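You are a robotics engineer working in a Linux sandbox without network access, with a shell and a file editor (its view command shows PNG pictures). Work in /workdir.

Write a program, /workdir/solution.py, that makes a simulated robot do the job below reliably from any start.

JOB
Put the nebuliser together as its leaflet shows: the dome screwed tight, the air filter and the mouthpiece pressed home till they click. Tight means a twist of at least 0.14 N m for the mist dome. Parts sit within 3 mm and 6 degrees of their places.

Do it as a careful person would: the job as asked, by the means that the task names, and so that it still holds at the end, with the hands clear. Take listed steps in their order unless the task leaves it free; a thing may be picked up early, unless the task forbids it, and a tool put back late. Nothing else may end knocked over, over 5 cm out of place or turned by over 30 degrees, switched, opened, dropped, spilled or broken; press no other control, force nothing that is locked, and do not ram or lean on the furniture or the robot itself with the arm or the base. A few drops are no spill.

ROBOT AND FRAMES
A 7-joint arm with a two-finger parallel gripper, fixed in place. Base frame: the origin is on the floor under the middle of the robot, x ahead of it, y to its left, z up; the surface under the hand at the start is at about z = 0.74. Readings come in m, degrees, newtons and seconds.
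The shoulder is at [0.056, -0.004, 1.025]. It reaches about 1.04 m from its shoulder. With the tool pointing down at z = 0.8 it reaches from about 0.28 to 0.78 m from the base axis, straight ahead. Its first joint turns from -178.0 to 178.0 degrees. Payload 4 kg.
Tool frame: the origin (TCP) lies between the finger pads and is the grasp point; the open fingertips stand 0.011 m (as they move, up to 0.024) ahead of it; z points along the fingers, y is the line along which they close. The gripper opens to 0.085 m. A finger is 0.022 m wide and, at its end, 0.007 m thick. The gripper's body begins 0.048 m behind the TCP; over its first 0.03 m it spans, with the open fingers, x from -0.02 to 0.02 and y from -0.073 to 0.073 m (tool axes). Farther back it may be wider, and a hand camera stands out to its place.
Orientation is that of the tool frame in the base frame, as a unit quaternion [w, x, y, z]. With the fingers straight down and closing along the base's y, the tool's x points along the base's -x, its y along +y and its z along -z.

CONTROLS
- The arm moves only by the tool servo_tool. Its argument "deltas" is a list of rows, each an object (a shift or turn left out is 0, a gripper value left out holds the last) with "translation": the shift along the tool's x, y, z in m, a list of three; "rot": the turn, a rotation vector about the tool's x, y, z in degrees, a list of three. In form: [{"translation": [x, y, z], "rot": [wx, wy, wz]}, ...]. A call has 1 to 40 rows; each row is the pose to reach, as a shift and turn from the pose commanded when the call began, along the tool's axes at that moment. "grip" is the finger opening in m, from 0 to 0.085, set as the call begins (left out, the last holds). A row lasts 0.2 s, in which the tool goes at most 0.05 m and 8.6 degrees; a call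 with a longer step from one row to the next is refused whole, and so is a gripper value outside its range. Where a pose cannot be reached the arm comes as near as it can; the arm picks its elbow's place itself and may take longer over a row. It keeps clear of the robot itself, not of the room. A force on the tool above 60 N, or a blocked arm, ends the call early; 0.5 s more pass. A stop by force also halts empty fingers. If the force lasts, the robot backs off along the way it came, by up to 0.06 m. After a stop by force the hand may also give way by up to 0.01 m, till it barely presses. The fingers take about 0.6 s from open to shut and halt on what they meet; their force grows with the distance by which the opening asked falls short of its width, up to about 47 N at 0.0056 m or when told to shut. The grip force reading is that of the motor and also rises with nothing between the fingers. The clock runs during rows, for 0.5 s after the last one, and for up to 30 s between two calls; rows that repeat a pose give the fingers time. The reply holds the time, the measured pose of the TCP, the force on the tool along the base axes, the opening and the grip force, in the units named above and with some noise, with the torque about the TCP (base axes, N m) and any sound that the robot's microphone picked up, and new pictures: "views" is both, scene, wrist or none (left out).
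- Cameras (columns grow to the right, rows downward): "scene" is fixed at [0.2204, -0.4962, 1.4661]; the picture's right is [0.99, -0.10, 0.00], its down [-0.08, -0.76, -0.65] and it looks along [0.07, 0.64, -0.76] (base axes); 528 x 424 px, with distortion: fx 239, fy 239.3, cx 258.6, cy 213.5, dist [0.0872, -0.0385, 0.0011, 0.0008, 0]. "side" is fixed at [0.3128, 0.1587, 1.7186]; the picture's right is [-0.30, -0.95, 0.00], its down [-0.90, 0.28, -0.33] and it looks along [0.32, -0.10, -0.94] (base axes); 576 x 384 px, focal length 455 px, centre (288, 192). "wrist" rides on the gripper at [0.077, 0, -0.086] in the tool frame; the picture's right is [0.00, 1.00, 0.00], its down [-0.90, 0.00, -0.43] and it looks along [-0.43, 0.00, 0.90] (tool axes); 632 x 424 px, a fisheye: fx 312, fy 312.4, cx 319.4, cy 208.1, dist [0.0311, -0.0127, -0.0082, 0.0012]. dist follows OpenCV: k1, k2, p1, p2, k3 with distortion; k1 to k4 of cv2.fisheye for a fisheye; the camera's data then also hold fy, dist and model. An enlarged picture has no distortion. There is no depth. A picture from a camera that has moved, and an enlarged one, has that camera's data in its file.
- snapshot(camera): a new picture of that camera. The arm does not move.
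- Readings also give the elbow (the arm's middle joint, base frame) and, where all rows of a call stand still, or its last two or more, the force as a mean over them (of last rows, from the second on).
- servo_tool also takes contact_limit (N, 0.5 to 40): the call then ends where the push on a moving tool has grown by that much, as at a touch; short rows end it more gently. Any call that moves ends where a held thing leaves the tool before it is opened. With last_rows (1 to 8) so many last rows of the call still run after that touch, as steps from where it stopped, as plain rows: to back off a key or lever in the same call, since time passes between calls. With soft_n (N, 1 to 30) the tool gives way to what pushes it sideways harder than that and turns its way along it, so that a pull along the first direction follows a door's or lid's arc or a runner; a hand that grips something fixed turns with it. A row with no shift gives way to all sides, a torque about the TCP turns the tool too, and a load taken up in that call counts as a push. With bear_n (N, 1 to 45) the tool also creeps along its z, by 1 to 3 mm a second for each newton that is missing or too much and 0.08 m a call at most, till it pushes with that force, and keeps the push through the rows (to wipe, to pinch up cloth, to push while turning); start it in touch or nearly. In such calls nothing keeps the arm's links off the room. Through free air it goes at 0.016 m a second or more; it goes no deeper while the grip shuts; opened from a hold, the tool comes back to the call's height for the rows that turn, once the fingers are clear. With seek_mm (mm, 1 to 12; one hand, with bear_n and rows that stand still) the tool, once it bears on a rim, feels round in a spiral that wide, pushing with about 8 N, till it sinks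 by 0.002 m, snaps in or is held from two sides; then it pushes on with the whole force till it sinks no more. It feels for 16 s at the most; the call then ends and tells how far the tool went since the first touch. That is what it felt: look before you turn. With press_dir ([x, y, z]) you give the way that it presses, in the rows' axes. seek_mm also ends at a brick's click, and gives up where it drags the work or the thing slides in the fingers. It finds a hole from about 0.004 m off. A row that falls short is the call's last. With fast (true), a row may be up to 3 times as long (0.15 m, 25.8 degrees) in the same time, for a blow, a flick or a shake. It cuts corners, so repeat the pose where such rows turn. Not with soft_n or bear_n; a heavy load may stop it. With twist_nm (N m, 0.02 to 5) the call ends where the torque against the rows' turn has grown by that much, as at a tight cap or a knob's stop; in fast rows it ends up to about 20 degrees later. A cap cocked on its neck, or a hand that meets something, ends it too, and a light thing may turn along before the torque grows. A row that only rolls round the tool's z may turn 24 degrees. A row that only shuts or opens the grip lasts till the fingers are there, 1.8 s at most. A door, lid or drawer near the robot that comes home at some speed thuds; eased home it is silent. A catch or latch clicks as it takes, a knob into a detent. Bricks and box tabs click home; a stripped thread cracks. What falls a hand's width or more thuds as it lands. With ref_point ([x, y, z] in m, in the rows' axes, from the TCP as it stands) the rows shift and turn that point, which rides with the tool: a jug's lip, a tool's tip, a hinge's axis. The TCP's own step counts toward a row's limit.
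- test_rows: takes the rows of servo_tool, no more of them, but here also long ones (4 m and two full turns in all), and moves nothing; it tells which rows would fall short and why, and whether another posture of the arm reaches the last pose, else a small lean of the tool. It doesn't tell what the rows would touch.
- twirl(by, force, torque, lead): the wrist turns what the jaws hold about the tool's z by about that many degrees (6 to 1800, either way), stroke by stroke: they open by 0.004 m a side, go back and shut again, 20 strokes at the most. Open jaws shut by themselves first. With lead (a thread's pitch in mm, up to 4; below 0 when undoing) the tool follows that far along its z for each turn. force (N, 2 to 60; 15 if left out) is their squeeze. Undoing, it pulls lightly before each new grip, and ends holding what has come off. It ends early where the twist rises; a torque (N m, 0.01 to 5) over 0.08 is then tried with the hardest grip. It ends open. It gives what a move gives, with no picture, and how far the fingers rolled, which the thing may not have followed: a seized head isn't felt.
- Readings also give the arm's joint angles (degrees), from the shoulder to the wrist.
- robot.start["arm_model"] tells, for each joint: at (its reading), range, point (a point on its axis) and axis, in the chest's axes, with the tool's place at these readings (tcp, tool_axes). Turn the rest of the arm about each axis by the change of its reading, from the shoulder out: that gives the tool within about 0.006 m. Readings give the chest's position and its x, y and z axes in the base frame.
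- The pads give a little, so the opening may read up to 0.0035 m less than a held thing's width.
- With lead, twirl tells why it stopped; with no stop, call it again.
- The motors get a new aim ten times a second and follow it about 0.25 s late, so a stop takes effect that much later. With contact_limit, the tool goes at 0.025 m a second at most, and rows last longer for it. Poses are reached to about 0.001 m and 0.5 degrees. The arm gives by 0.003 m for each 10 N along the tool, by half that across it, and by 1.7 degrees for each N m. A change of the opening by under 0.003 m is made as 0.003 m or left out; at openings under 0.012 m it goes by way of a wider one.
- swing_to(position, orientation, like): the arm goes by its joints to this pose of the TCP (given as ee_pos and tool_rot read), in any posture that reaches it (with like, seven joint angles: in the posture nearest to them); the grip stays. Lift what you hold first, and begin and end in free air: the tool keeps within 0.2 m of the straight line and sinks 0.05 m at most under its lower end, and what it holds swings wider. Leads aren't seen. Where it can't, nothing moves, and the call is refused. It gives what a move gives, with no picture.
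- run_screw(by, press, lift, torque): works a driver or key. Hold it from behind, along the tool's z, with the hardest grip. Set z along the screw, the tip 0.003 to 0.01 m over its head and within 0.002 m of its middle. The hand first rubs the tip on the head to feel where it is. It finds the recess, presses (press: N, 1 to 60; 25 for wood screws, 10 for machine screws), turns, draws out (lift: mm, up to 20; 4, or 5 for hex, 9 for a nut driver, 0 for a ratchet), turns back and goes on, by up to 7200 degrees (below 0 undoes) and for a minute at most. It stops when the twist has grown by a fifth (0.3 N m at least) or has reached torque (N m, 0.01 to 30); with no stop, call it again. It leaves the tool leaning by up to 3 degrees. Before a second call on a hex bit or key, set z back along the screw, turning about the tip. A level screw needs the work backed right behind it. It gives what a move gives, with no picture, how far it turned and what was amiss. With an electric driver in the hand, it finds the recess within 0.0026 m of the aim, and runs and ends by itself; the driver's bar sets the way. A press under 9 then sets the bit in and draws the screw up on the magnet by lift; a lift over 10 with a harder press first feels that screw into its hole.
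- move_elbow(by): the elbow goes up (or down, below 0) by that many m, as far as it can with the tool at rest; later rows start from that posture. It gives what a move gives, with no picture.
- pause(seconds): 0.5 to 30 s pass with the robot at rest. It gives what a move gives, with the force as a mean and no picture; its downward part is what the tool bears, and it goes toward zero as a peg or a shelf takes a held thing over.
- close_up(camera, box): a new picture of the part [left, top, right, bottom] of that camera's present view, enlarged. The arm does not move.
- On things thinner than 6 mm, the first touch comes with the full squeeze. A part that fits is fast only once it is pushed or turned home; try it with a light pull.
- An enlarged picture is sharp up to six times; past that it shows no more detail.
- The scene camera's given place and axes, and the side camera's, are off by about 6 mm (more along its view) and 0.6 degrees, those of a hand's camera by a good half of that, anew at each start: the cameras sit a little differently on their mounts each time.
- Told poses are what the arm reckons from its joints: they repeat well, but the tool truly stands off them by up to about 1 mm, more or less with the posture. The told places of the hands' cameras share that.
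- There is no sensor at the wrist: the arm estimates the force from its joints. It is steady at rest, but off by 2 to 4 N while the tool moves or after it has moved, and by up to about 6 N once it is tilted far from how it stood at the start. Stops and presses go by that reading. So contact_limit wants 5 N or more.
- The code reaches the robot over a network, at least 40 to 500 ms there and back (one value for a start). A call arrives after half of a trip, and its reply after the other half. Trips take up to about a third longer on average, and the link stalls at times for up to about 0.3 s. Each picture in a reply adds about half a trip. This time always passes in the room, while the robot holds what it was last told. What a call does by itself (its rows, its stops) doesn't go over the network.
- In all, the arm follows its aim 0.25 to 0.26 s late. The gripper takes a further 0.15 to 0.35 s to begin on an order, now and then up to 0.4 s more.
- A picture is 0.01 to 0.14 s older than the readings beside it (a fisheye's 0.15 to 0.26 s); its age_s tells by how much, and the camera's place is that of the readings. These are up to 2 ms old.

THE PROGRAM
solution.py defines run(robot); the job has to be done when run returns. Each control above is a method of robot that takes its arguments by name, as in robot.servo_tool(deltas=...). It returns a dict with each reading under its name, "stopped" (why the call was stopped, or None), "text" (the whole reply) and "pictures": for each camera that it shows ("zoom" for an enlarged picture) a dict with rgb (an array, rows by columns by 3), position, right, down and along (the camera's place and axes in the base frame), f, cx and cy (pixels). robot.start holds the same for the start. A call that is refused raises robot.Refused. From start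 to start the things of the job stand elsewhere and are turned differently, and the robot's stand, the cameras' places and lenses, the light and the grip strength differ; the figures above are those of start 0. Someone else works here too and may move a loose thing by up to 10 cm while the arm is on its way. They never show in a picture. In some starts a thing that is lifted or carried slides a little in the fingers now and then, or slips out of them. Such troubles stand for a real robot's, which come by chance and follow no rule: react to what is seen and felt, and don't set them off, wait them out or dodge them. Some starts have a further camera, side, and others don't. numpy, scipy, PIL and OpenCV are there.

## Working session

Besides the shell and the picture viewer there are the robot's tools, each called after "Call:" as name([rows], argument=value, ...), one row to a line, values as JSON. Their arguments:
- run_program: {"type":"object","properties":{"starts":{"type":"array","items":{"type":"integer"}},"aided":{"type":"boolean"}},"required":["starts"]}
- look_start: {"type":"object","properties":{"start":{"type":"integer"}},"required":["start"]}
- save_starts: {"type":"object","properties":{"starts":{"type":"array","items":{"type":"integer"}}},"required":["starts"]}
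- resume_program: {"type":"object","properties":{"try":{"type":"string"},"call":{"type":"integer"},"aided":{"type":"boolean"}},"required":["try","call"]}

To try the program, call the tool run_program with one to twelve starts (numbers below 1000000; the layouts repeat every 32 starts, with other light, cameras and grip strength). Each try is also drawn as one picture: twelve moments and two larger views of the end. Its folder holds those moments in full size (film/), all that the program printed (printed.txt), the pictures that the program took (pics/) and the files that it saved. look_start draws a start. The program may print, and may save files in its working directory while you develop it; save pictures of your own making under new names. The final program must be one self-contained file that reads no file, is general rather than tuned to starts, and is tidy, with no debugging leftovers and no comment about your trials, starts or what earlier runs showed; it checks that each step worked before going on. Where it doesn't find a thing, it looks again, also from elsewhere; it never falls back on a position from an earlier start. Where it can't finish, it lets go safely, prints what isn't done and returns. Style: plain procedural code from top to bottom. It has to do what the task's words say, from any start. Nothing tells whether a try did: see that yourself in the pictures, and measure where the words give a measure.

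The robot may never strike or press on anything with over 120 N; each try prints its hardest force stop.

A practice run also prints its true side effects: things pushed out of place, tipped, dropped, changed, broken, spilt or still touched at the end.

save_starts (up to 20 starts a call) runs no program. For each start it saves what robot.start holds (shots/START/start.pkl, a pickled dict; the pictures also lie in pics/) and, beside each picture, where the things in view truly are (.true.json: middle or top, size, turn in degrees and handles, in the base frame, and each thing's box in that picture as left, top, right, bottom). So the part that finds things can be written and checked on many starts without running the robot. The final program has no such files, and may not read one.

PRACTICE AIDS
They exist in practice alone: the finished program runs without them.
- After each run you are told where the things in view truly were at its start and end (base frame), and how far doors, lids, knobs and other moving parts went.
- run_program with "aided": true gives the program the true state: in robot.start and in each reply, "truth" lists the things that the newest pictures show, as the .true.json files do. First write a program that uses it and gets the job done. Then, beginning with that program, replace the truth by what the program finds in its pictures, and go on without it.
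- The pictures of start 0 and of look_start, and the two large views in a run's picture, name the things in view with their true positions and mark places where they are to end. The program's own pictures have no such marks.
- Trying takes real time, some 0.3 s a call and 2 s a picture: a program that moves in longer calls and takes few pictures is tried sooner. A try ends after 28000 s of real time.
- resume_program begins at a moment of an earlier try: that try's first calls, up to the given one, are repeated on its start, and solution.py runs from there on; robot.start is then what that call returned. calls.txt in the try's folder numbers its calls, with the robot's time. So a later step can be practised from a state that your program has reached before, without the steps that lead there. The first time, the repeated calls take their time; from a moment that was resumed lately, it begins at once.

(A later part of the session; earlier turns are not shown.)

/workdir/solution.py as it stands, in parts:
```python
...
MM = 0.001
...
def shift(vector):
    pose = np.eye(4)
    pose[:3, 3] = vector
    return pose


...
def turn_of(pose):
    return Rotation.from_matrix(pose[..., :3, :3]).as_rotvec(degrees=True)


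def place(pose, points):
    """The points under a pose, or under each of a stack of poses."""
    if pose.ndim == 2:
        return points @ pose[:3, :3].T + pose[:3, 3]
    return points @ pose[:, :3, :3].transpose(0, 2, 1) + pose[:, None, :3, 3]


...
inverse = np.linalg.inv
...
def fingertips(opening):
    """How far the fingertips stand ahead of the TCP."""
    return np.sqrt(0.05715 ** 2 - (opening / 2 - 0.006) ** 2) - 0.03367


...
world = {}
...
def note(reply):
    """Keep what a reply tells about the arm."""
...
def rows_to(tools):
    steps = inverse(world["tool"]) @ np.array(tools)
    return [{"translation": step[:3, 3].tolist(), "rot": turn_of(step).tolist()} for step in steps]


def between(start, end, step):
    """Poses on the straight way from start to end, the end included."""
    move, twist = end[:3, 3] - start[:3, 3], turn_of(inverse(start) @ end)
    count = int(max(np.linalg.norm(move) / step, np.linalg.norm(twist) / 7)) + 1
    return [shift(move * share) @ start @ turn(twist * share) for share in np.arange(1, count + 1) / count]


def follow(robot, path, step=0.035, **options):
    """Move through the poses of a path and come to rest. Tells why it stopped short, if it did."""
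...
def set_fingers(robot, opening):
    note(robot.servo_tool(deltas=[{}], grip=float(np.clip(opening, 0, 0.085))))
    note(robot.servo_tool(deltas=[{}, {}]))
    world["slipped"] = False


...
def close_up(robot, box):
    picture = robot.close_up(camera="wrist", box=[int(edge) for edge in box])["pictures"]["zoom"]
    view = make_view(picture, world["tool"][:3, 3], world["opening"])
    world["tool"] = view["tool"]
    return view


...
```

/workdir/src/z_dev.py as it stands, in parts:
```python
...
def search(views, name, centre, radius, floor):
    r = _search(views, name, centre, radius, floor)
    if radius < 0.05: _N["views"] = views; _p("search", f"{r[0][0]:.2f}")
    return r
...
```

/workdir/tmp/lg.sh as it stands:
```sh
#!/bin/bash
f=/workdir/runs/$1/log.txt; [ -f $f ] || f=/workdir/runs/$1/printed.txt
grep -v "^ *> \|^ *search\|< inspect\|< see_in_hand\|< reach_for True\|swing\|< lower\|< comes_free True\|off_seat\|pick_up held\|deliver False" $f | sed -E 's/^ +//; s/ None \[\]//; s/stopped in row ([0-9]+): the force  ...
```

Call:
resume_program(try="028_start29", call=78)

```text
start 29: the program ran to its end; ended at 159 s after 7 calls; force stops 0; side effects: neb base is still touched; neb filter is still touched; picture: runs/029_start29/film.png
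truly, at the start (base frame, m): nebuliser middle [0.67, -0.035, 0.781], turned -87.0 degrees; medicine cup middle [0.748, 0.163, 0.76], turned 62.0 degrees; mist baffle middle [0.648, 0.144, 0.754], turned -14.0 degrees; air filter middle [0.585, 0.243, 0.754], turned -160.0 degrees; mist dome middle [0.633, -0.224, 0.769], turned -104.0 degrees; mouthpiece middle [0.555, -0.069, 0.752], turned -53.0 degrees; yellow lead middle [0.592, 0.367, 0.743]; blue lead middle [0.697, 0.274, 0.743]; yellow plug middle [0.698, 0.341, 0.746], turned -90.0 degrees; yellow plug middle [0.698, 0.393, 0.746], turned -90.0 degrees
truly, at the end (base frame, m): nebuliser middle [0.67, -0.035, 0.781], turned -87.0 degrees; medicine cup middle [0.748, 0.163, 0.76], turned 62.0 degrees; mist baffle middle [0.648, 0.144, 0.754], turned -14.0 degrees; air filter middle [0.7, -0.092, 0.811], turned -172.0 degrees; mist dome middle [0.633, -0.224, 0.769], turned -104.0 degrees; mouthpiece middle [0.555, -0.069, 0.752], turned -53.0 degrees; nebuliser leaflet middle [0.909, -0.113, 0.873], turned -90.0 degrees; drying peg middle [0.565, -0.33, 0.752], turned -90.0 degrees; blue plug middle [0.803, 0.249, 0.746], turned -90.0 degrees; blue lead middle [0.697, 0.274, 0.743]; blue plug middle [0.803, 0.301, 0.746], turned -90.0 degrees; yellow plug middle [0.698, 0.341, 0.746], turned -90.0 degrees
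clock: 151.0
ee_pos: [0.6963, -0.0911, 0.8372]
tool_rot: [0.005, 0.993, -0.108, 0.051]
ft_force: [-1.3, -1.7, -0.5]
mean force: [-1.3, -1.86, -0.45]
moment: [0.39, 0.03, 0.18]
width: 0.0269
finger_force: 29.6
joint angles: [4.5, 53.3, 27.4, 65.7, -25.1, 60.5, 11.0]
elbow: [0.3979, 0.02, 1.274]
chest position: [0.0001, 0.0001, 1.0249]
chest axes: [[1.0, 0.0, 0.0], [0.0, 1.0, 0.0], [0.0, 0.0, 1.0]]
0 [ 0.1  0.1 -0.1] rot [ 0.1  -0.13  0.01] F [-0.9   0.46  3.75] M [-0.02  0.07  0.  ] 29.5 False
1 [ 0.2  0.1 -0.2] rot [ 0.1  -0.13  0.01] F [-2.8   0.46  7.95] M [0.04 0.08 0.01] 29.5 False
2 [ 0.1  0.1 -0.3] rot [ 0.08 -0.35  0.01] F [-2.9   0.26 12.45] M [-0.02  0.12  0.04] 29.5 False
3 [ 0.   0.1 -0.3] rot [ 0.04 -0.69  0.01] F [-3.1  -0.34 14.95] M [0.08 0.03 0.04] 29.8 False
4 [ 0.1 -0.1 -0.4] rot [ 0.03 -0.81 -0.  ] F [-3.9   0.66 18.65] M [0.08 0.05 0.03] 29.5 False
5 [ 0.1  0.  -0.4] rot [-0.11 -1.03 -0.01] F [-3.6   1.76 20.95] M [-0.14 -0.1   0.1 ] 30.1 True
```

```bash
cd /workdir; cat > exp/s3.py <<'E'
np.set_printoptions(suppress=True, precision=2, linewidth=200)
def press(robot, depth):
    start = asked = world["tool"]
    r=note(robot.pause(seconds=0.5)); rest=np.array(r["mean force"]); m0=np.array(r["moment"])
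    force=np.zeros(3)
    for k in range(20):
        aim = shift(np.r_[force[:2]*0.3, -3]*MM + (world["tool"]-start)[:3,3]) @ start
        step=inverse(world["tool"])@aim
        asked = asked@step
        r=note(robot.servo_tool(deltas=rows_to(between(world["tool"],aim,2*MM)+[aim]*2)))
        force=np.array(r["ft_force"])-rest
        print(k,(world["tool"]-start)[:3,3]*1000,"rot",turn_of(world["tool"]@inverse(start)),"F",force,"M",np.array(r["moment"])-m0,r["finger_force"],r["width"],"snap" in r["text"])
        if "snap" in r["text"] or force[2]>46 or (start-world["tool"])[2,3]>depth: break
    follow(robot,[world["tool"]@inverse(asked)@world["tool"]],5*MM)
    print("eased",(world["tool"]-start)[:3,3]*1000,turn_of(world["tool"]@inverse(start)),np.array(robot.pause(seconds=.5)["mean force"])-rest)
    return "snap" in r["text"]
def run(robot):
    world["slipped"]=False
    note(robot.start)
    t0=world["tool"]
    if press(robot,14*MM): return
    set_fingers(robot,0.034)
    # fingertips 1.5 mm over the shoulder of a part that is 6 mm short
    tips=place(world["tool"],Z*fingertips(0.023))[2]
    follow(robot,[shift(Z*(0.876+0.0205+0.007+0.0015-tips))@world["tool"]],5*MM)
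    set_fingers(robot,0.015)
    robot.close_up(camera="wrist",box=[220,180,420,380])
    print(press(robot,14*MM))
    set_fingers(robot,0.036)
    follow(robot,[shift(Z*0.06)@world["tool"]])
E
cat src/[a-e]_*.py exp/s3.py > solution.py
```

```text
(no output)
```

Call:
resume_program(try="028_start24", call=458)

```text
start 24: the program ran to its end; ended at 1028 s after 35 calls; force stops 0; side effects: none; picture: runs/030_start24/film.png
truly, at the start (base frame, m): nebuliser middle [0.688, -0.071, 0.781], turned -92.0 degrees; medicine cup middle [0.742, 0.147, 0.76], turned 79.0 degrees; mist baffle middle [0.666, 0.193, 0.754], turned 90.0 degrees; air filter middle [0.684, 0.353, 0.754], turned 77.0 degrees; mist dome middle [0.542, -0.275, 0.769], turned -83.0 degrees; mouthpiece middle [0.545, 0.144, 0.752], turned 166.0 degrees; drying peg middle [0.565, -0.18, 0.752], turned -90.0 degrees
truly, at the end (base frame, m): nebuliser middle [0.686, -0.071, 0.781], turned -92.0 degrees; medicine cup middle [0.693, -0.032, 0.816], turned 33.0 degrees; mist baffle middle [0.694, -0.032, 0.843], turned 89.0 degrees; air filter middle [0.71, -0.13, 0.81], turned 36.0 degrees; mist dome middle [0.692, -0.031, 0.852], turned -121.0 degrees; mouthpiece middle [0.685, -0.03, 0.907], turned -93.0 degrees; nebuliser leaflet middle [0.919, -0.009, 0.873], turned -92.0 degrees; drying peg middle [0.565, -0.18, 0.752], turned -90.0 degrees
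0 [0. 0. 0.] rot [ 0.11 -0.02 -0.  ] F [-0.48  0.08  2.92] M [-0.02  0.06  0.01] 34.5 0.0248 False
1 [-0.3  0.  -0.9] rot [ 0.1  -0.13 -0.01] F [-1.28  0.18  6.32] M [-0.03  0.08  0.01] 34.9 0.0248 False
2 [-0.5  0.1 -1.5] rot [ 0.06 -0.36 -0.12] F [-0.48 -0.52  8.32] M [-0.01  0.01  0.04] 34.3 0.0248 False
3 [-0.4  0.1 -6.5] rot [-0.04 -0.23 -0.12] F [-0.68  0.58  7.72] M [ 0.01 -0.1   0.09] 34.1 0.0248 False
4 [-0.3  0.2 -6.5] rot [-0.25 -0.2   0.36] F [-1.38 -0.32 10.22] M [ 0.01 -0.12  0.04] 34.6 0.0248 False
5 [-0.3  0.  -6.7] rot [ 0.11 -0.02 -0.12] F [-0.78  0.28 13.22] M [-0.15 -0.17  0.11] 34.1 0.0248 False
6 [-0.3  0.  -6.9] rot [ 0.11 -0.02 -0.12] F [-1.68  0.48 17.32] M [-0.14 -0.09  0.07] 34.5 0.0248 False
7 [-0.2  0.1 -7.3] rot [-0.2   0.15  0.24] F [-2.78  0.28 20.82] M [-0.07 -0.13  0.01] 34.4 0.0248 False
8 [-0.5  0.  -7.7] rot [ 0.05 -0.35 -0.23] F [-0.58 -0.12 23.82] M [-0.14 -0.01  0.11] 34.1 0.0248 False
9 [-0.7  0.1 -8.8] rot [ 0.09 -0.25  0.24] F [-1.48 -1.12 26.42] M [ 0.02 -0.01  0.04] 34.5 0.0248 False
10 [ -1.    0.2 -16.3] rot [ 0.04  0.34 -0.22] F [ 0.92 -1.32 22.22] M [ 0.22 -0.06  0.01] 34.3 0.0248 False
eased [ -1.1   0.3 -15.9] [-0.09  0.25 -0.22] [-1.29 -1.05  2.39]
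0 [0.  0.1 0. ] rot [ 0.1  -0.13  0.11] F [-0.92 -0.07  4.47] M [0.02 0.05 0.01] 45.5 0.0236 False
1 [-0.2  0.1  0. ] rot [ 0.2  -0.26  0.1 ] F [-0.42  0.33  7.67] M [0.04 0.1  0.02] 45.2 0.0236 False
2 [-0.1  0.2 -0.1] rot [ 0.18 -0.37  0.1 ] F [-1.22  0.33 11.47] M [0.05 0.16 0.02] 45.2 0.0232 False
3 [ 0.1  0.2 -0.3] rot [ 0.1  -0.01 -0.25] F [-0.12  0.93 15.67] M [ 0.02  0.08 -0.01] 45.1 0.0232 False
4 [ 0.4  0.5 -0.8] rot [-0.08  0.24  0.01] F [-1.22  1.63 19.17] M [-0.01  0.07 -0.05] 44.8 0.0232 False
5 [ 0.3  0.3 -0.9] rot [-0.13 -0.1   0.12] F [-2.12  0.63 21.57] M [0.08 0.1  0.  ] 45.2 0.0232 False
6 [ 0.3  0.5 -1.4] rot [-0.15 -0.21  0.  ] F [-3.12  0.03 25.57] M [0.05 0.07 0.01] 45.0 0.0232 False
7 [ 0.1  0.3 -1.7] rot [-0.06 -0.45  0.11] F [-2.52  0.03 27.87] M [ 0.11 -0.01  0.  ] 44.7 0.0232 False
8 [ 0.  -0.1 -7.2] rot [ 0.23  0.09 -0.37] F [-0.02  0.43 26.17] M [0.05 0.1  0.12] 45.3 0.0232 True
eased [ 0.  -0.3 -7.2] [ 0.34  0.07 -0.37] [-0.61  1.01  1.58]
True
```

```bash
cd /workdir; cat > exp/s4.py <<'E'
def run(robot):
    world["slipped"]=False
    note(robot.start)
    for g in (0.016,0.013,0.008,0.0):
        set_fingers(robot,g)
        r=robot.pause(seconds=.5); print(g,r["width"],r["finger_force"],r["ee_pos"],r["ft_force"])
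E
cat src/[a-e]_*.py exp/s4.py > solution.py
```

```text
(no output)
```

Call:
resume_program(try="028_start29", call=78)

```text
start 29: the program ran to its end; ended at 162 s after 12 calls; force stops 0; side effects: neb filter is still touched; picture: runs/031_start29/film.png
truly, at the start (base frame, m): nebuliser middle [0.67, -0.035, 0.781], turned -87.0 degrees; medicine cup middle [0.748, 0.163, 0.76], turned 62.0 degrees; mist baffle middle [0.648, 0.144, 0.754], turned -14.0 degrees; air filter middle [0.585, 0.243, 0.754], turned -160.0 degrees; mist dome middle [0.633, -0.224, 0.769], turned -104.0 degrees; mouthpiece middle [0.555, -0.069, 0.752], turned -53.0 degrees; yellow lead middle [0.592, 0.367, 0.743]; blue lead middle [0.697, 0.274, 0.743]; yellow plug middle [0.698, 0.341, 0.746], turned -90.0 degrees; yellow plug middle [0.698, 0.393, 0.746], turned -90.0 degrees
truly, at the end (base frame, m): nebuliser middle [0.67, -0.035, 0.781], turned -87.0 degrees; medicine cup middle [0.748, 0.163, 0.76], turned 62.0 degrees; mist baffle middle [0.648, 0.144, 0.754], turned -14.0 degrees; air filter middle [0.699, -0.092, 0.812], turned -172.0 degrees; mist dome middle [0.633, -0.224, 0.769], turned -104.0 degrees; mouthpiece middle [0.555, -0.069, 0.752], turned -53.0 degrees; nebuliser leaflet middle [0.909, -0.113, 0.873], turned -90.0 degrees; drying peg middle [0.565, -0.33, 0.752], turned -90.0 degrees; blue plug middle [0.803, 0.249, 0.746], turned -90.0 degrees; blue lead middle [0.697, 0.274, 0.743]; blue plug middle [0.803, 0.301, 0.746], turned -90.0 degrees; yellow plug middle [0.698, 0.341, 0.746], turned -90.0 degrees
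0.016 0.0269 37.1 [0.6963, -0.0912, 0.8372] [-1.0, -1.9, -1.0]
0.013 0.0269 36.9 [0.6963, -0.0912, 0.8372] [-0.9, -1.9, -0.9]
0.008 0.0269 36.7 [0.6963, -0.0912, 0.8372] [-0.8, -1.8, -0.8]
0.0 0.0269 37.1 [0.6963, -0.0912, 0.8372] [-0.9, -1.7, -0.9]
```

Call:
resume_program(try="028_start24", call=458)

```text
start 24: the program ran to its end; ended at 990 s after 12 calls; force stops 0; side effects: neb mouth is still touched; picture: runs/032_start24/film.png
truly, at the start (base frame, m): nebuliser middle [0.688, -0.071, 0.781], turned -92.0 degrees; medicine cup middle [0.742, 0.147, 0.76], turned 79.0 degrees; mist baffle middle [0.666, 0.193, 0.754], turned 90.0 degrees; air filter middle [0.684, 0.353, 0.754], turned 77.0 degrees; mist dome middle [0.542, -0.275, 0.769], turned -83.0 degrees; mouthpiece middle [0.545, 0.144, 0.752], turned 166.0 degrees; drying peg middle [0.565, -0.18, 0.752], turned -90.0 degrees
truly, at the end (base frame, m): nebuliser middle [0.686, -0.071, 0.781], turned -92.0 degrees; medicine cup middle [0.693, -0.032, 0.816], turned 33.0 degrees; mist baffle middle [0.694, -0.032, 0.843], turned 89.0 degrees; air filter middle [0.71, -0.13, 0.81], turned 36.0 degrees; mist dome middle [0.692, -0.031, 0.852], turned -121.0 degrees; mouthpiece middle [0.685, -0.031, 0.918], turned -92.0 degrees; nebuliser leaflet middle [0.919, -0.009, 0.873], turned -92.0 degrees; drying peg middle [0.565, -0.18, 0.752], turned -90.0 degrees
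0.016 0.0248 56.2 [0.7009, -0.0345, 0.9218] [1.8, -0.6, 2.3]
0.013 0.0248 56.4 [0.7009, -0.0345, 0.9218] [1.7, -0.6, 2.2]
0.008 0.0248 56.0 [0.7009, -0.0345, 0.9218] [1.9, -0.7, 2.3]
0.0 0.0248 56.8 [0.7009, -0.0345, 0.9218] [1.7, -0.7, 2.4]
```

```bash
cd /workdir; cat > tmp/slips.py <<'E'
import re,sys,glob,collections
tot=collections.Counter(); sl=collections.Counter()
for f in sorted(glob.glob(sys.argv[1]+'/log.txt')):
    L=open(f).read().split('\n'); part=None; out=[]; held=False
    for l in L:
        m=re.search(r'> pick_up (.*)',l)
        if m: part=m.group(1)
        m=re.search(r'< choose_move \(.*>,(\S+),',l)
        if m: w=float(m.group(1))*1000
        if '< pick_up held' in l: tot[part,round(w)]+=1; out.append(part.split()[-1][0]); held=True
        if 'left the tool' in l and held: sl[part,round(w)]+=1; out[-1]+='!'; held=False
        m=re.search(r'hand agree (\S+) pic \d+ moved \[(.*?)\]',l)
        if m and sum(float(x)**2 for x in m.group(2).split())>16: out[-1]+='~'
    print(f.split('/')[1],' '.join(out))
for k in sorted(tot): print(k,tot[k],sl[k])
E
python tmp/slips.py 'runs/02[78]*'; awk '/fit_part True/{n++} n>=4' runs/028_start22/log.txt > tmp/l22.txt; mkdir -p runs/tmp22; cp tmp/l22.txt runs/tmp22/log.txt; tmp/lg.sh tmp22 | grep -v "move_elbow\|search_askew\|reach_for agree\|TOUCH" | cut -c1-140 | head -120; rm -r runs/tmp22
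```

```text
027_start13 f c c c b d d m m
027_start14 f c b d d m m
027_start15 f! c b d~ d m m~~~ m m
027_start16 f c b! b d d m! m m m
027_start17 f c b d d d m m
027_start18 f c c b d d m m! m m m
027_start19 f c b d d m! m m
027_start20 f c b d d m m! m m
028_start21 f c b d d m m m
028_start22 f c b d d m m m! m! m m! m m m! m m m~! m! m m
028_start23 f c! b d d m m! m m
028_start24 f c b d d m m m
028_start25 f c b d d d m m
028_start26 f c b d d m m! m m! m m
028_start27 f c b! b~ d d m m m
028_start28 f! c c b d d m m m
028_start29 f f f c b d d m m m m m
028_start30 f! c c b d d m! m m m
028_start31 f c b b d d m m m
('air filter', 27) 21 0
('medicine cup', 42) 24 4
('mist baffle', 13) 22 2
('mist dome', 19) 2 0
('mist dome', 59) 38 0
('mouthpiece', 25) 9 1
('mouthpiece', 26) 66 12
('mouthpiece', 67) 1 1
('mouthpiece', 69) 1 0
< fit_part True
seen mouthpiece 0.76 pic 39 <[ 620.3 -109.7  762.7] z[0.44,0.83,-0.34] x[0.22,-0.47,-0.86]>
< choose_move (<[-16.6  -4.4   3.8] z[0.91,0.24,0.34] x[0.33,0.09,-0.94]>,0.0258,0.0080)
! test joint 7 at its end 
< choose_end (<[ 523.1 -178.4  758.3] z[0.26,0.96,-0.1] x[-0.03,-0.1,-0.99]>,0.0080,False)
hand agree 0.76 pic 41 moved [-0.4 -0.2  1.5] [-0.2  2.7  1. ]
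seen mouthpiece 0.90 pic 43 <[ 522.9 -180.9  753.8] z[0.22,0.97,-0.07] x[0.04,-0.08,-1.0]>
< choose_move (<[-17.6   0.   22.6] z[0.91,0,-0.42] x[0.42,0,0.91]>,0.0258,0.0080)
< choose_end (<[531.1 -70.  740. ] z[0,0,1.0] x[0,1.0,0]>,0.0080,False)
hand agree 0.81 pic 45 moved [1.9 0.2 2.8] [ 0.3 18.4 -4.4]
< choose_end (<[531.4 -72.3 740. ] z[0,0,1.0] x[-0.26,0.97,0]>,0.0080,False)
hand agree 0.85 pic 46 moved [ 0.1  0.  -0.1] [ 0.   0.1 -0.3]
UNSEEN mouthpiece 0.02 pic 48 <[531.  -72.3 742.4] z[0,0,1.0] x[-0.26,0.97,0]>
< find_all None
seen mouthpiece 0.76 pic 50 <[508.8 -50.  754.6] z[0.44,0.89,-0.09] x[0.15,0.02,0.99]>
< choose_move (<[17.2  0.   3.8] z[-0.94,0,0.34] x[-0.34,0,-0.94]>,0.0258,0.0080)
! test joint 7 at its end 
< choose_end (<[ 578.2 -218.   758.3] z[-0.5,-0.86,-0.1] x[-0.05,-0.09,0.99]>,0.0080,False)
! 407 [0.5761,-0.2226,0.8091] F [-1.4,1.5,1.1] w 0.0144 stopped in row 14: the held thing left the tool; the commanded pose is []
seen mouthpiece 0.81 pic 53 <[ 545.  -187.7  755.1] z[-0.2,-0.98,-0.09] x[-0.08,0.1,-0.99]>
< choose_move (<[-17.6   0.   22.6] z[0.91,0,-0.42] x[0.42,0,0.91]>,0.0258,0.0080)
< choose_end (<[ 562.3 -245.5  740. ] z[0,0,1.0] x[0.5,0.87,0]>,0.0080,False)
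! 433 [0.5433,-0.2168,0.8095] F [2.6,0.6,-0.8] w 0.018 stopped in row 5: the held thing left the tool; the commanded pose is  ['heard: thud'
seen mouthpiece 0.75 pic 56 <[ 589.4 -194.   754. ] z[-0.51,-0.86,-0.07] x[-0.14,0,0.99]>
< choose_move (<[18.7 -0.  23.1] z[-0.87,0,-0.5] x[-0.5,0,0.87]>,0.0258,0.0080)
< choose_end (<[ 621.4 -262.3  740. ] z[0,0,1.0] x[-0.26,0.97,0]>,0.0080,False)
hand agree 0.93 pic 58 moved [-0.1  0.  -0.4] [-0.2  0.5  0.5]
seen mouthpiece 0.90 pic 60 <[ 623.1 -261.7  740.1] z[0,0,1.0] x[-0.25,0.97,0]>
< choose_move (<[-0.  -0.4 28.4] z[0,-0.09,-1.0] x[0,-1.0,0.09]>,0.0258,0.0080)
< choose_end (<[614.4  60.1 875.8] z[0,0,1.0] x[-0.44,0.9,0]>,0.0040,True)
! 493 [0.6205,-0.1652,0.8361] F [-0.2,-0.6,-0.3] w 0.018 stopped in row 7: the held thing left the tool; the commanded pose is  []
UNSEEN mouthpiece 0.08 pic 63 <[ 628.6 -153.5  751.9] z[0,0,1.0] x[1.0,0,0]>
< find_all None
seen mouthpiece 0.82 pic 65 <[ 668.  -300.7  754.7] z[0.34,0.94,-0.09] x[0.09,-0.12,-0.99]>
< choose_move (<[-18.9   0.   23.2] z[0.91,0,-0.42] x[0.42,0,0.91]>,0.0258,0.0080)
< choose_end (<[ 562.3 -245.5  740. ] z[0,0,1.0] x[0.5,0.87,0]>,0.0080,False)
hand agree 0.78 pic 67 moved [-0.1  0.2  1.1] [-0.1 -6.4 -1.4]
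< choose_end (<[588.2 278.  758.3] z[-0.5,0.86,-0.1] x[0.05,-0.09,-0.99]>,0.0080,False)
hand agree 0.79 pic 68 moved [-0.1  0.1  0.4] [ 0.   0.2 -0.2]
seen mouthpiece 0.81 pic 70 <[583.9 277.5 754.8] z[-0.47,0.88,-0.08] x[0.13,-0.02,-0.99]>
< choose_move (<[-17.6   0.   22.6] z[0.91,0,-0.42] x[0.42,0,0.91]>,0.0258,0.0080)
< choose_end (<[ 562.3 -245.5  740. ] z[0,0,1.0] x[0.5,0.87,0]>,0.0080,False)
! test joint 7 at its end 
hand agree 0.82 pic 72 moved [ 0.9  0.1 -0.7] [-0.8  2.9  0.8]
seen mouthpiece 0.89 pic 74 <[ 563.  -247.6  740.1] z[0,0,1.0] x[0.79,0.61,0]>
< choose_move (<[-0.  -0.4 28.4] z[0,-0.09,-1.0] x[0,-1.0,0.09]>,0.0258,0.0080)
< choose_end (<[614.4  59.9 875.8] z[0,0,1.0] x[-0.44,0.9,0]>,0.0040,True)
! 613 [0.5777,-0.1605,0.8331] F [-0.1,-1.7,-0.4] w 0.018 stopped in row 7: the held thing left the tool; the commanded pose is  []
seen mouthpiece 0.79 pic 77 <[ 602.1 -175.6  755. ] z[0.78,-0.61,-0.11] x[-0.02,-0.21,0.98]>
< choose_move (<[18. -0.  1.] z[-0.97,0,0.26] x[0.26,0,0.97]>,0.0258,0.0080)
< choose_end (<[603.7 286.9 758.3] z[-0.5,0.86,-0.1] x[-0.05,0.09,0.99]>,0.0080,False)
hand agree 0.88 pic 79 moved [ 0.5 -0.1  0. ] [-0.1  0.6  0.2]
seen mouthpiece 0.85 pic 81 <[604.5 287.7 754.4] z[-0.51,0.85,-0.08] x[0.06,0.13,0.99]>
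< choose_move (<[ 18.7 -24.5  57. ] z[-0.82,0.42,-0.39] x[0.57,0.6,-0.56]>,0.0246,0.0080)
< choose_end (<[ 563.7 -256.3  740. ] z[0,0,1.0] x[-0.71,0.71,0]>,0.0080,False)
hand agree 0.77 pic 83 moved [-0.3 -0.2  1.1] [ 0.4 -0.3 -1.4]
! test joint 5,7 at its end 
UNSEEN mouthpiece -1.00 pic 83 <[ 563.7 -256.3  740. ] z[0.01,0,1.0] x[-0.71,0.71,0.01]>
< find_all None
seen mouthpiece 0.93 pic 85 <[ 564.4 -256.1  740.2] z[0,0,1.0] x[-0.7,0.71,0]>
< choose_move (<[-0.  -1.6 28.2] z[0,0.09,-1.0] x[0,-1.0,-0.09]>,0.0258,0.0080)
< choose_end (<[614.3  59.6 875.8] z[0,0,1.0] x[-0.44,0.9,0]>,0.0040,True)
hand agree 0.59 pic 87 moved [ 5.6 -0.1 -7.1] [-0.  -3.5 -0.3]
< choose_end None
! 748 [0.58,-0.1524,0.8476] F [0.8,-0.1,1.3] w 0.0173 stopped in row 4: the held thing left the tool; the commanded pose is  ['heard: thud']
UNSEEN mouthpiece 0.01 pic 89 <[ 590.2 -135.4  740. ] z[0,0,1.0] x[1.0,0,0]>
< find_all None
seen mouthpiece 0.89 pic 91 <[ 514.9 -329.7  753.8] z[0.6,0.79,-0.08] x[0,-0.1,-1.0]>
< choose_move (<[-17.6   0.   22.6] z[0.91,0,-0.42] x[0.42,0,0.91]>,0.0258,0.0080)
< choose_end (<[541.1 -90.  740. ] z[0,0,1.0] x[0,1.0,0]>,0.0080,False)
! 796 [0.5334,-0.2555,0.8099] F [0.4,-1.3,0.3] w 0.0144 stopped in row 7: the held thing left the tool; the commanded pose is  ['heard: thud
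seen mouthpiece 0.78 pic 94 <[ 522.8 -272.8  754.4] z[0.4,0.91,-0.09] x[0.09,-0.13,-0.99]>
< choose_move (<[-18.7   0.   23.1] z[0.87,0,-0.5] x[0.5,0,0.87]>,0.0258,0.0080)
< choose_end (<[541.1 -90.  740. ] z[0,0,1.0] x[0,1.0,0]>,0.0080,False)
hand agree 0.92 pic 96 moved [ 0.6 -0.   0.4] [ 0.2  0.6 -0.5]
seen mouthpiece 0.90 pic 98 <[540.2 -89.3 739.8] z[0,0,1.0] x[0,1.0,0]>
< choose_move (<[-0.  -2.  28.3] z[0,0,-1.0] x[0,-1.0,0]>,0.0258,0.0080)
< choose_end (<[614.1  60.  875.8] z[0,0,1.0] x[-0.44,0.9,0]>,0.0040,True)
hand agree 0.87 pic 100 moved [ 0.5  0.1 -0.8] [0.2 0.3 0.9]
! 859 pause [0.6164,0.0593,0.9162] F [2.9,-1.8,2.0] w 0.0257
! 868 [0.6165,0.0594,0.9025] F [-3.4,-2.8,24.9] w 0.0257 None ['heard: snap']
< press_home True
< deliver True
< fit_part False
```

```bash
cd /workdir; cat > exp/s4.py <<'E'
def run(robot):
    world["slipped"]=False
    note(robot.start); w=world["opening"]
    for s in (1,2,3,3,4,5,6,8,8,10,12,14):
        set_fingers(robot,w+0.012); o=world["opening"]
        set_fingers(robot,w-s*MM)
        r=robot.pause(seconds=.5); print(s,"open err %.1f"%((o-w-0.012)*1000),r["width"],r["finger_force"])
E
cat src/[a-e]_*.py exp/s4.py > solution.py; grep -n "w 0.04[01]\|w 0.039" runs/028_start29/log.txt | cut -c1-140 | head -8;  grep -h -B12 "left the tool" runs/028_start28/log.txt runs/028_start30/log.txt runs/027_start15/log.txt runs/028_start23/log.txt | grep -v "^ *> " | sed -E 's/^ +//; s/ q \[[^]]*\]//' | cut -c1-170
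```

```text
191:   ! 227 servo_tool [0.7442, 0.1617, 0.8093] F [0.4, 0.9, -2.3] w 0.0399 q [9, 60, -12, 54, 12, 57, -4] None []
201:   ! 233 servo_tool [0.6709, 0.0018, 0.858] F [1.1, -2.1, -0.8] w 0.0399 q [3, 45, 0, 76, 7, 51, -36] None []
202:   ! 234 servo_tool [0.6717, 0.0016, 0.8487] F [-0.1, 0.2, 0.8] w 0.0399 q [3, 45, 0, 77, 7, 49, -36] stopped in row 9: the force on the
353:   ! 420 servo_tool [0.5579, -0.0569, 0.77] F [-1.3, 0.5, -0.5] w 0.0411 q [-28, 43, -20, 112, 6, 12, 44] None []
380:   ! 449 servo_tool [0.5432, 0.091, 0.7718] F [-0.5, -1.1, 0.8] w 0.0408 q [34, 49, 7, 98, 39, 44, 42] None []
409:   ! 482 servo_tool [0.5563, 0.1003, 0.7796] F [0.9, -2.2, 0.8] w 0.0417 q [3, 42, -12, 104, 18, 25, -12] None []
410:   ! 483 servo_tool [0.5588, 0.1012, 0.7693] F [0.6, -0.5, 1.0] w 0.0417 q [4, 43, -11, 104, 18, 24, -13] None []
618:   ! 769 servo_tool [0.6372, 0.0055, 0.9834] F [-0.7, -1.8, 0.5] w 0.0405 q [-16, 30, -28, 85, 22, 52, -17] None []
search 0.96
< inspect True 3s
seen medicine cup 0.96 pic 10 <[526.1 -31.7 739.6] z[0.0, 0.0, 1.0] x[1.0, 0.0, -0.0]> mid [526.1 -31.7 759.6]
< off_seat (0.2182,-0.0564,0.0002) 0s
< choose_move (<[ 0.   0.  52.2] z[0.0, 0.0, -1.0] x[1.0, 0.0, 0.0]>,0.0420,0.0080) 1s
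reach_for agree 0.95 pic 11 <[525.7 -31.5 740.1] z[0.0, 0.0, 1.0] x[1.0, 0.0, -0.0]>
! 99 servo_tool [0.5256, -0.0322, 0.7919] F [0.7, -0.5, 2.3] w 0.058 None []
< reach_for True 0s
! 101 servo_tool [0.5256, -0.0324, 0.7925] F [1.4, -0.4, 2.2] w 0.0423 stopped in row 1: the held thing left the tool; the commanded pose is  []
! 102 servo_tool [0.5257, -0.0325, 0.8015] F [1.0, 0.4, -0.4] w 0.0417 stopped in row 6: the held thing left the tool; the commanded pose is  []
--
search 0.96
< inspect True 2s
seen medicine cup 0.96 pic 14 <[430.4  31.2 740.2] z[0.0, 0.0, 1.0] x[1.0, 0.0, -0.0]> mid [430.4  31.2 760.2]
< off_seat (0.1814,-0.0558,0.0002) 0s
< choose_move (<[ 0.   0.  52.2] z[0.0, 0.0, -1.0] x[1.0, 0.0, 0.0]>,0.0420,0.0080) 1s
reach_for agree 0.94 pic 15 <[430.4  31.7 740. ] z[0.0, 0.0, 1.0] x[1.0, 0.0, -0.0]>
! 114 servo_tool [0.4301, 0.0318, 0.7918] F [-1.3, -1.3, -2.5] w 0.0585 None []
< reach_for True 0s
! 115 servo_tool [0.4302, 0.0319, 0.7923] F [-1.3, -1.5, -2.4] w 0.0425 stopped in row 1: the held thing left the tool; the commanded pose is  []
! 116 servo_tool [0.43, 0.0321, 0.7924] F [-1.4, -1.5, -2.5] w 0.0405 stopped in row 2: the held thing left the tool; the commanded pose is  []
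--
< inspect True 4s
seen mouthpiece 0.77 pic 56 <[529.3  87.7 755.4] z[-0.25, 0.96, -0.09] x[0.11, -0.06, -0.99]> mid [529.9 120.9 753.3]
< off_seat (0.2448,-0.1547,168.6642) 0s
< choose_move (<[-17.6   0.   22.6] z[0.91, 0.0, -0.42] x[0.42, 0.0, 0.91]>,0.0258,0.0080) 1s
reach_for agree 0.90 pic 57 <[529.7  88.4 755.6] z[-0.25, 0.96, -0.09] x[0.11, -0.07, -0.99]>
! 425 servo_tool [0.5226, 0.1111, 0.7709] F [-0.9, -1.2, -0.9] w 0.0408 None []
< reach_for True 0s
! 428 servo_tool [0.5226, 0.1113, 0.7871] F [-2.2, -1.6, -0.2] w 0.0147 stopped in row 11: the held thing left the tool; the commanded pose is []
--
search 0.96
< inspect True 2s
seen medicine cup 0.96 pic 15 <[580.7 209.7 740. ] z[0.0, -0.0, 1.0] x[1.0, -0.0, -0.0]> mid [580.7 209.7 760. ]
< off_seat (0.1681,-0.0560,0.0002) 0s
< choose_move (<[ 0.   0.  52.2] z[0.0, 0.0, -1.0] x[1.0, 0.0, 0.0]>,0.0420,0.0080) 1s
reach_for agree 0.98 pic 16 <[580.7 210.  740.1] z[0.0, -0.0, 1.0] x[1.0, -0.0, -0.0]>
! 143 servo_tool [0.5812, 0.2101, 0.7922] F [0.9, -0.1, -2.4] w 0.0581 None []
< reach_for True 0s
! 144 servo_tool [0.5811, 0.2101, 0.7926] F [1.2, 0.0, -2.3] w 0.041 stopped in row 1: the held thing left the tool; the commanded pose is  []
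--
! 100 servo_tool [0.6325, 0.1767, 0.8079] F [0.5, -2.8, -0.6] w 0.0403 None []
< comes_free True 0s
< pick_up held 0s
< choose_end (<[623.1  22.9 796. ] z[0.0, 0.0, 1.0] x[1.0, -0.05, 0.0]>,0.0080,True) 0s
< see_in_hand <[ 0.9 -0.  53.6] z[0.0, -0.0, -1.0] x[1.0, 0.0, 0.0]> 1s
hand agree 0.79 pic 12 moved [-0.9 -0.1  1.4] [ 0.1 -0.   0. ]
! 106 servo_tool [0.6234, 0.0234, 0.8573] F [2.0, -0.2, 4.1] w 0.0403 None []
! 107 servo_tool [0.624, 0.0226, 0.8536] F [-0.6, -0.7, 1.8] w 0.04 stopped in row 3: the held thing left the tool; the commanded pose is  []
--
reach_for agree 0.94 pic 42 <[499.4 349.8 740. ] z[0.0, 0.0, 1.0] x[0.02, 1.0, -0.0]>
! 330 servo_tool [0.5013, 0.3498, 0.7792] F [0.4, -1.2, 3.7] w 0.0403 None []
! 331 servo_tool [0.5016, 0.3496, 0.7685] F [0.9, -1.6, 3.7] w 0.0403 None []
< reach_for True 0s
! 334 servo_tool [0.5014, 0.3498, 0.7842] F [1.1, 0.5, 1.0] w 0.0256 None []
< comes_free True 0s
< pick_up held 0s
< choose_end (<[622.3  22.6 876. ] z[0.0, 0.0, 1.0] x[-0.99, 0.1, 0.0]>,0.0040,True) 0s
! 338 servo_tool [0.588, 0.1166, 0.9075] F [-0.4, -1.1, 0.7] w 0.0179 stopped in row 4: the held thing left the tool; the commanded pose is  ['heard: thud']
```

Call:
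resume_program(try="028_start29", call=78)

```text
start 29: the program ran to its end; ended at 214 s after 60 calls; force stops 0; side effects: neb filter is still touched; picture: runs/033_start29/film.png
truly, at the start (base frame, m): nebuliser middle [0.67, -0.035, 0.781], turned -87.0 degrees; medicine cup middle [0.748, 0.163, 0.76], turned 62.0 degrees; mist baffle middle [0.648, 0.144, 0.754], turned -14.0 degrees; air filter middle [0.585, 0.243, 0.754], turned -160.0 degrees; mist dome middle [0.633, -0.224, 0.769], turned -104.0 degrees; mouthpiece middle [0.555, -0.069, 0.752], turned -53.0 degrees; yellow lead middle [0.592, 0.367, 0.743]; blue lead middle [0.697, 0.274, 0.743]; yellow plug middle [0.698, 0.341, 0.746], turned -90.0 degrees; yellow plug middle [0.698, 0.393, 0.746], turned -90.0 degrees
truly, at the end (base frame, m): nebuliser middle [0.67, -0.035, 0.781], turned -87.0 degrees; medicine cup middle [0.748, 0.163, 0.76], turned 62.0 degrees; mist baffle middle [0.648, 0.144, 0.754], turned -14.0 degrees; air filter middle [0.699, -0.092, 0.811], turned -172.0 degrees; mist dome middle [0.633, -0.224, 0.769], turned -104.0 degrees; mouthpiece middle [0.555, -0.069, 0.752], turned -53.0 degrees; nebuliser leaflet middle [0.909, -0.113, 0.873], turned -90.0 degrees; drying peg middle [0.565, -0.33, 0.752], turned -90.0 degrees; blue plug middle [0.803, 0.249, 0.746], turned -90.0 degrees; blue lead middle [0.697, 0.274, 0.743]; blue plug middle [0.803, 0.301, 0.746], turned -90.0 degrees; yellow plug middle [0.698, 0.341, 0.746], turned -90.0 degrees
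1 open err 0.4 0.0269 1.0
2 open err -0.1 0.0269 16.8
3 open err -0.1 0.0269 16.8
3 open err -0.1 0.0269 16.9
4 open err -0.1 0.0269 17.7
5 open err -0.1 0.0269 18.0
6 open err -0.1 0.0269 22.1
8 open err 0.7 0.0269 29.3
8 open err 0.4 0.0269 29.8
10 open err 0.4 0.0269 37.6
12 open err 0.4 0.0269 38.1
14 open err 0.4 0.0269 37.7
```

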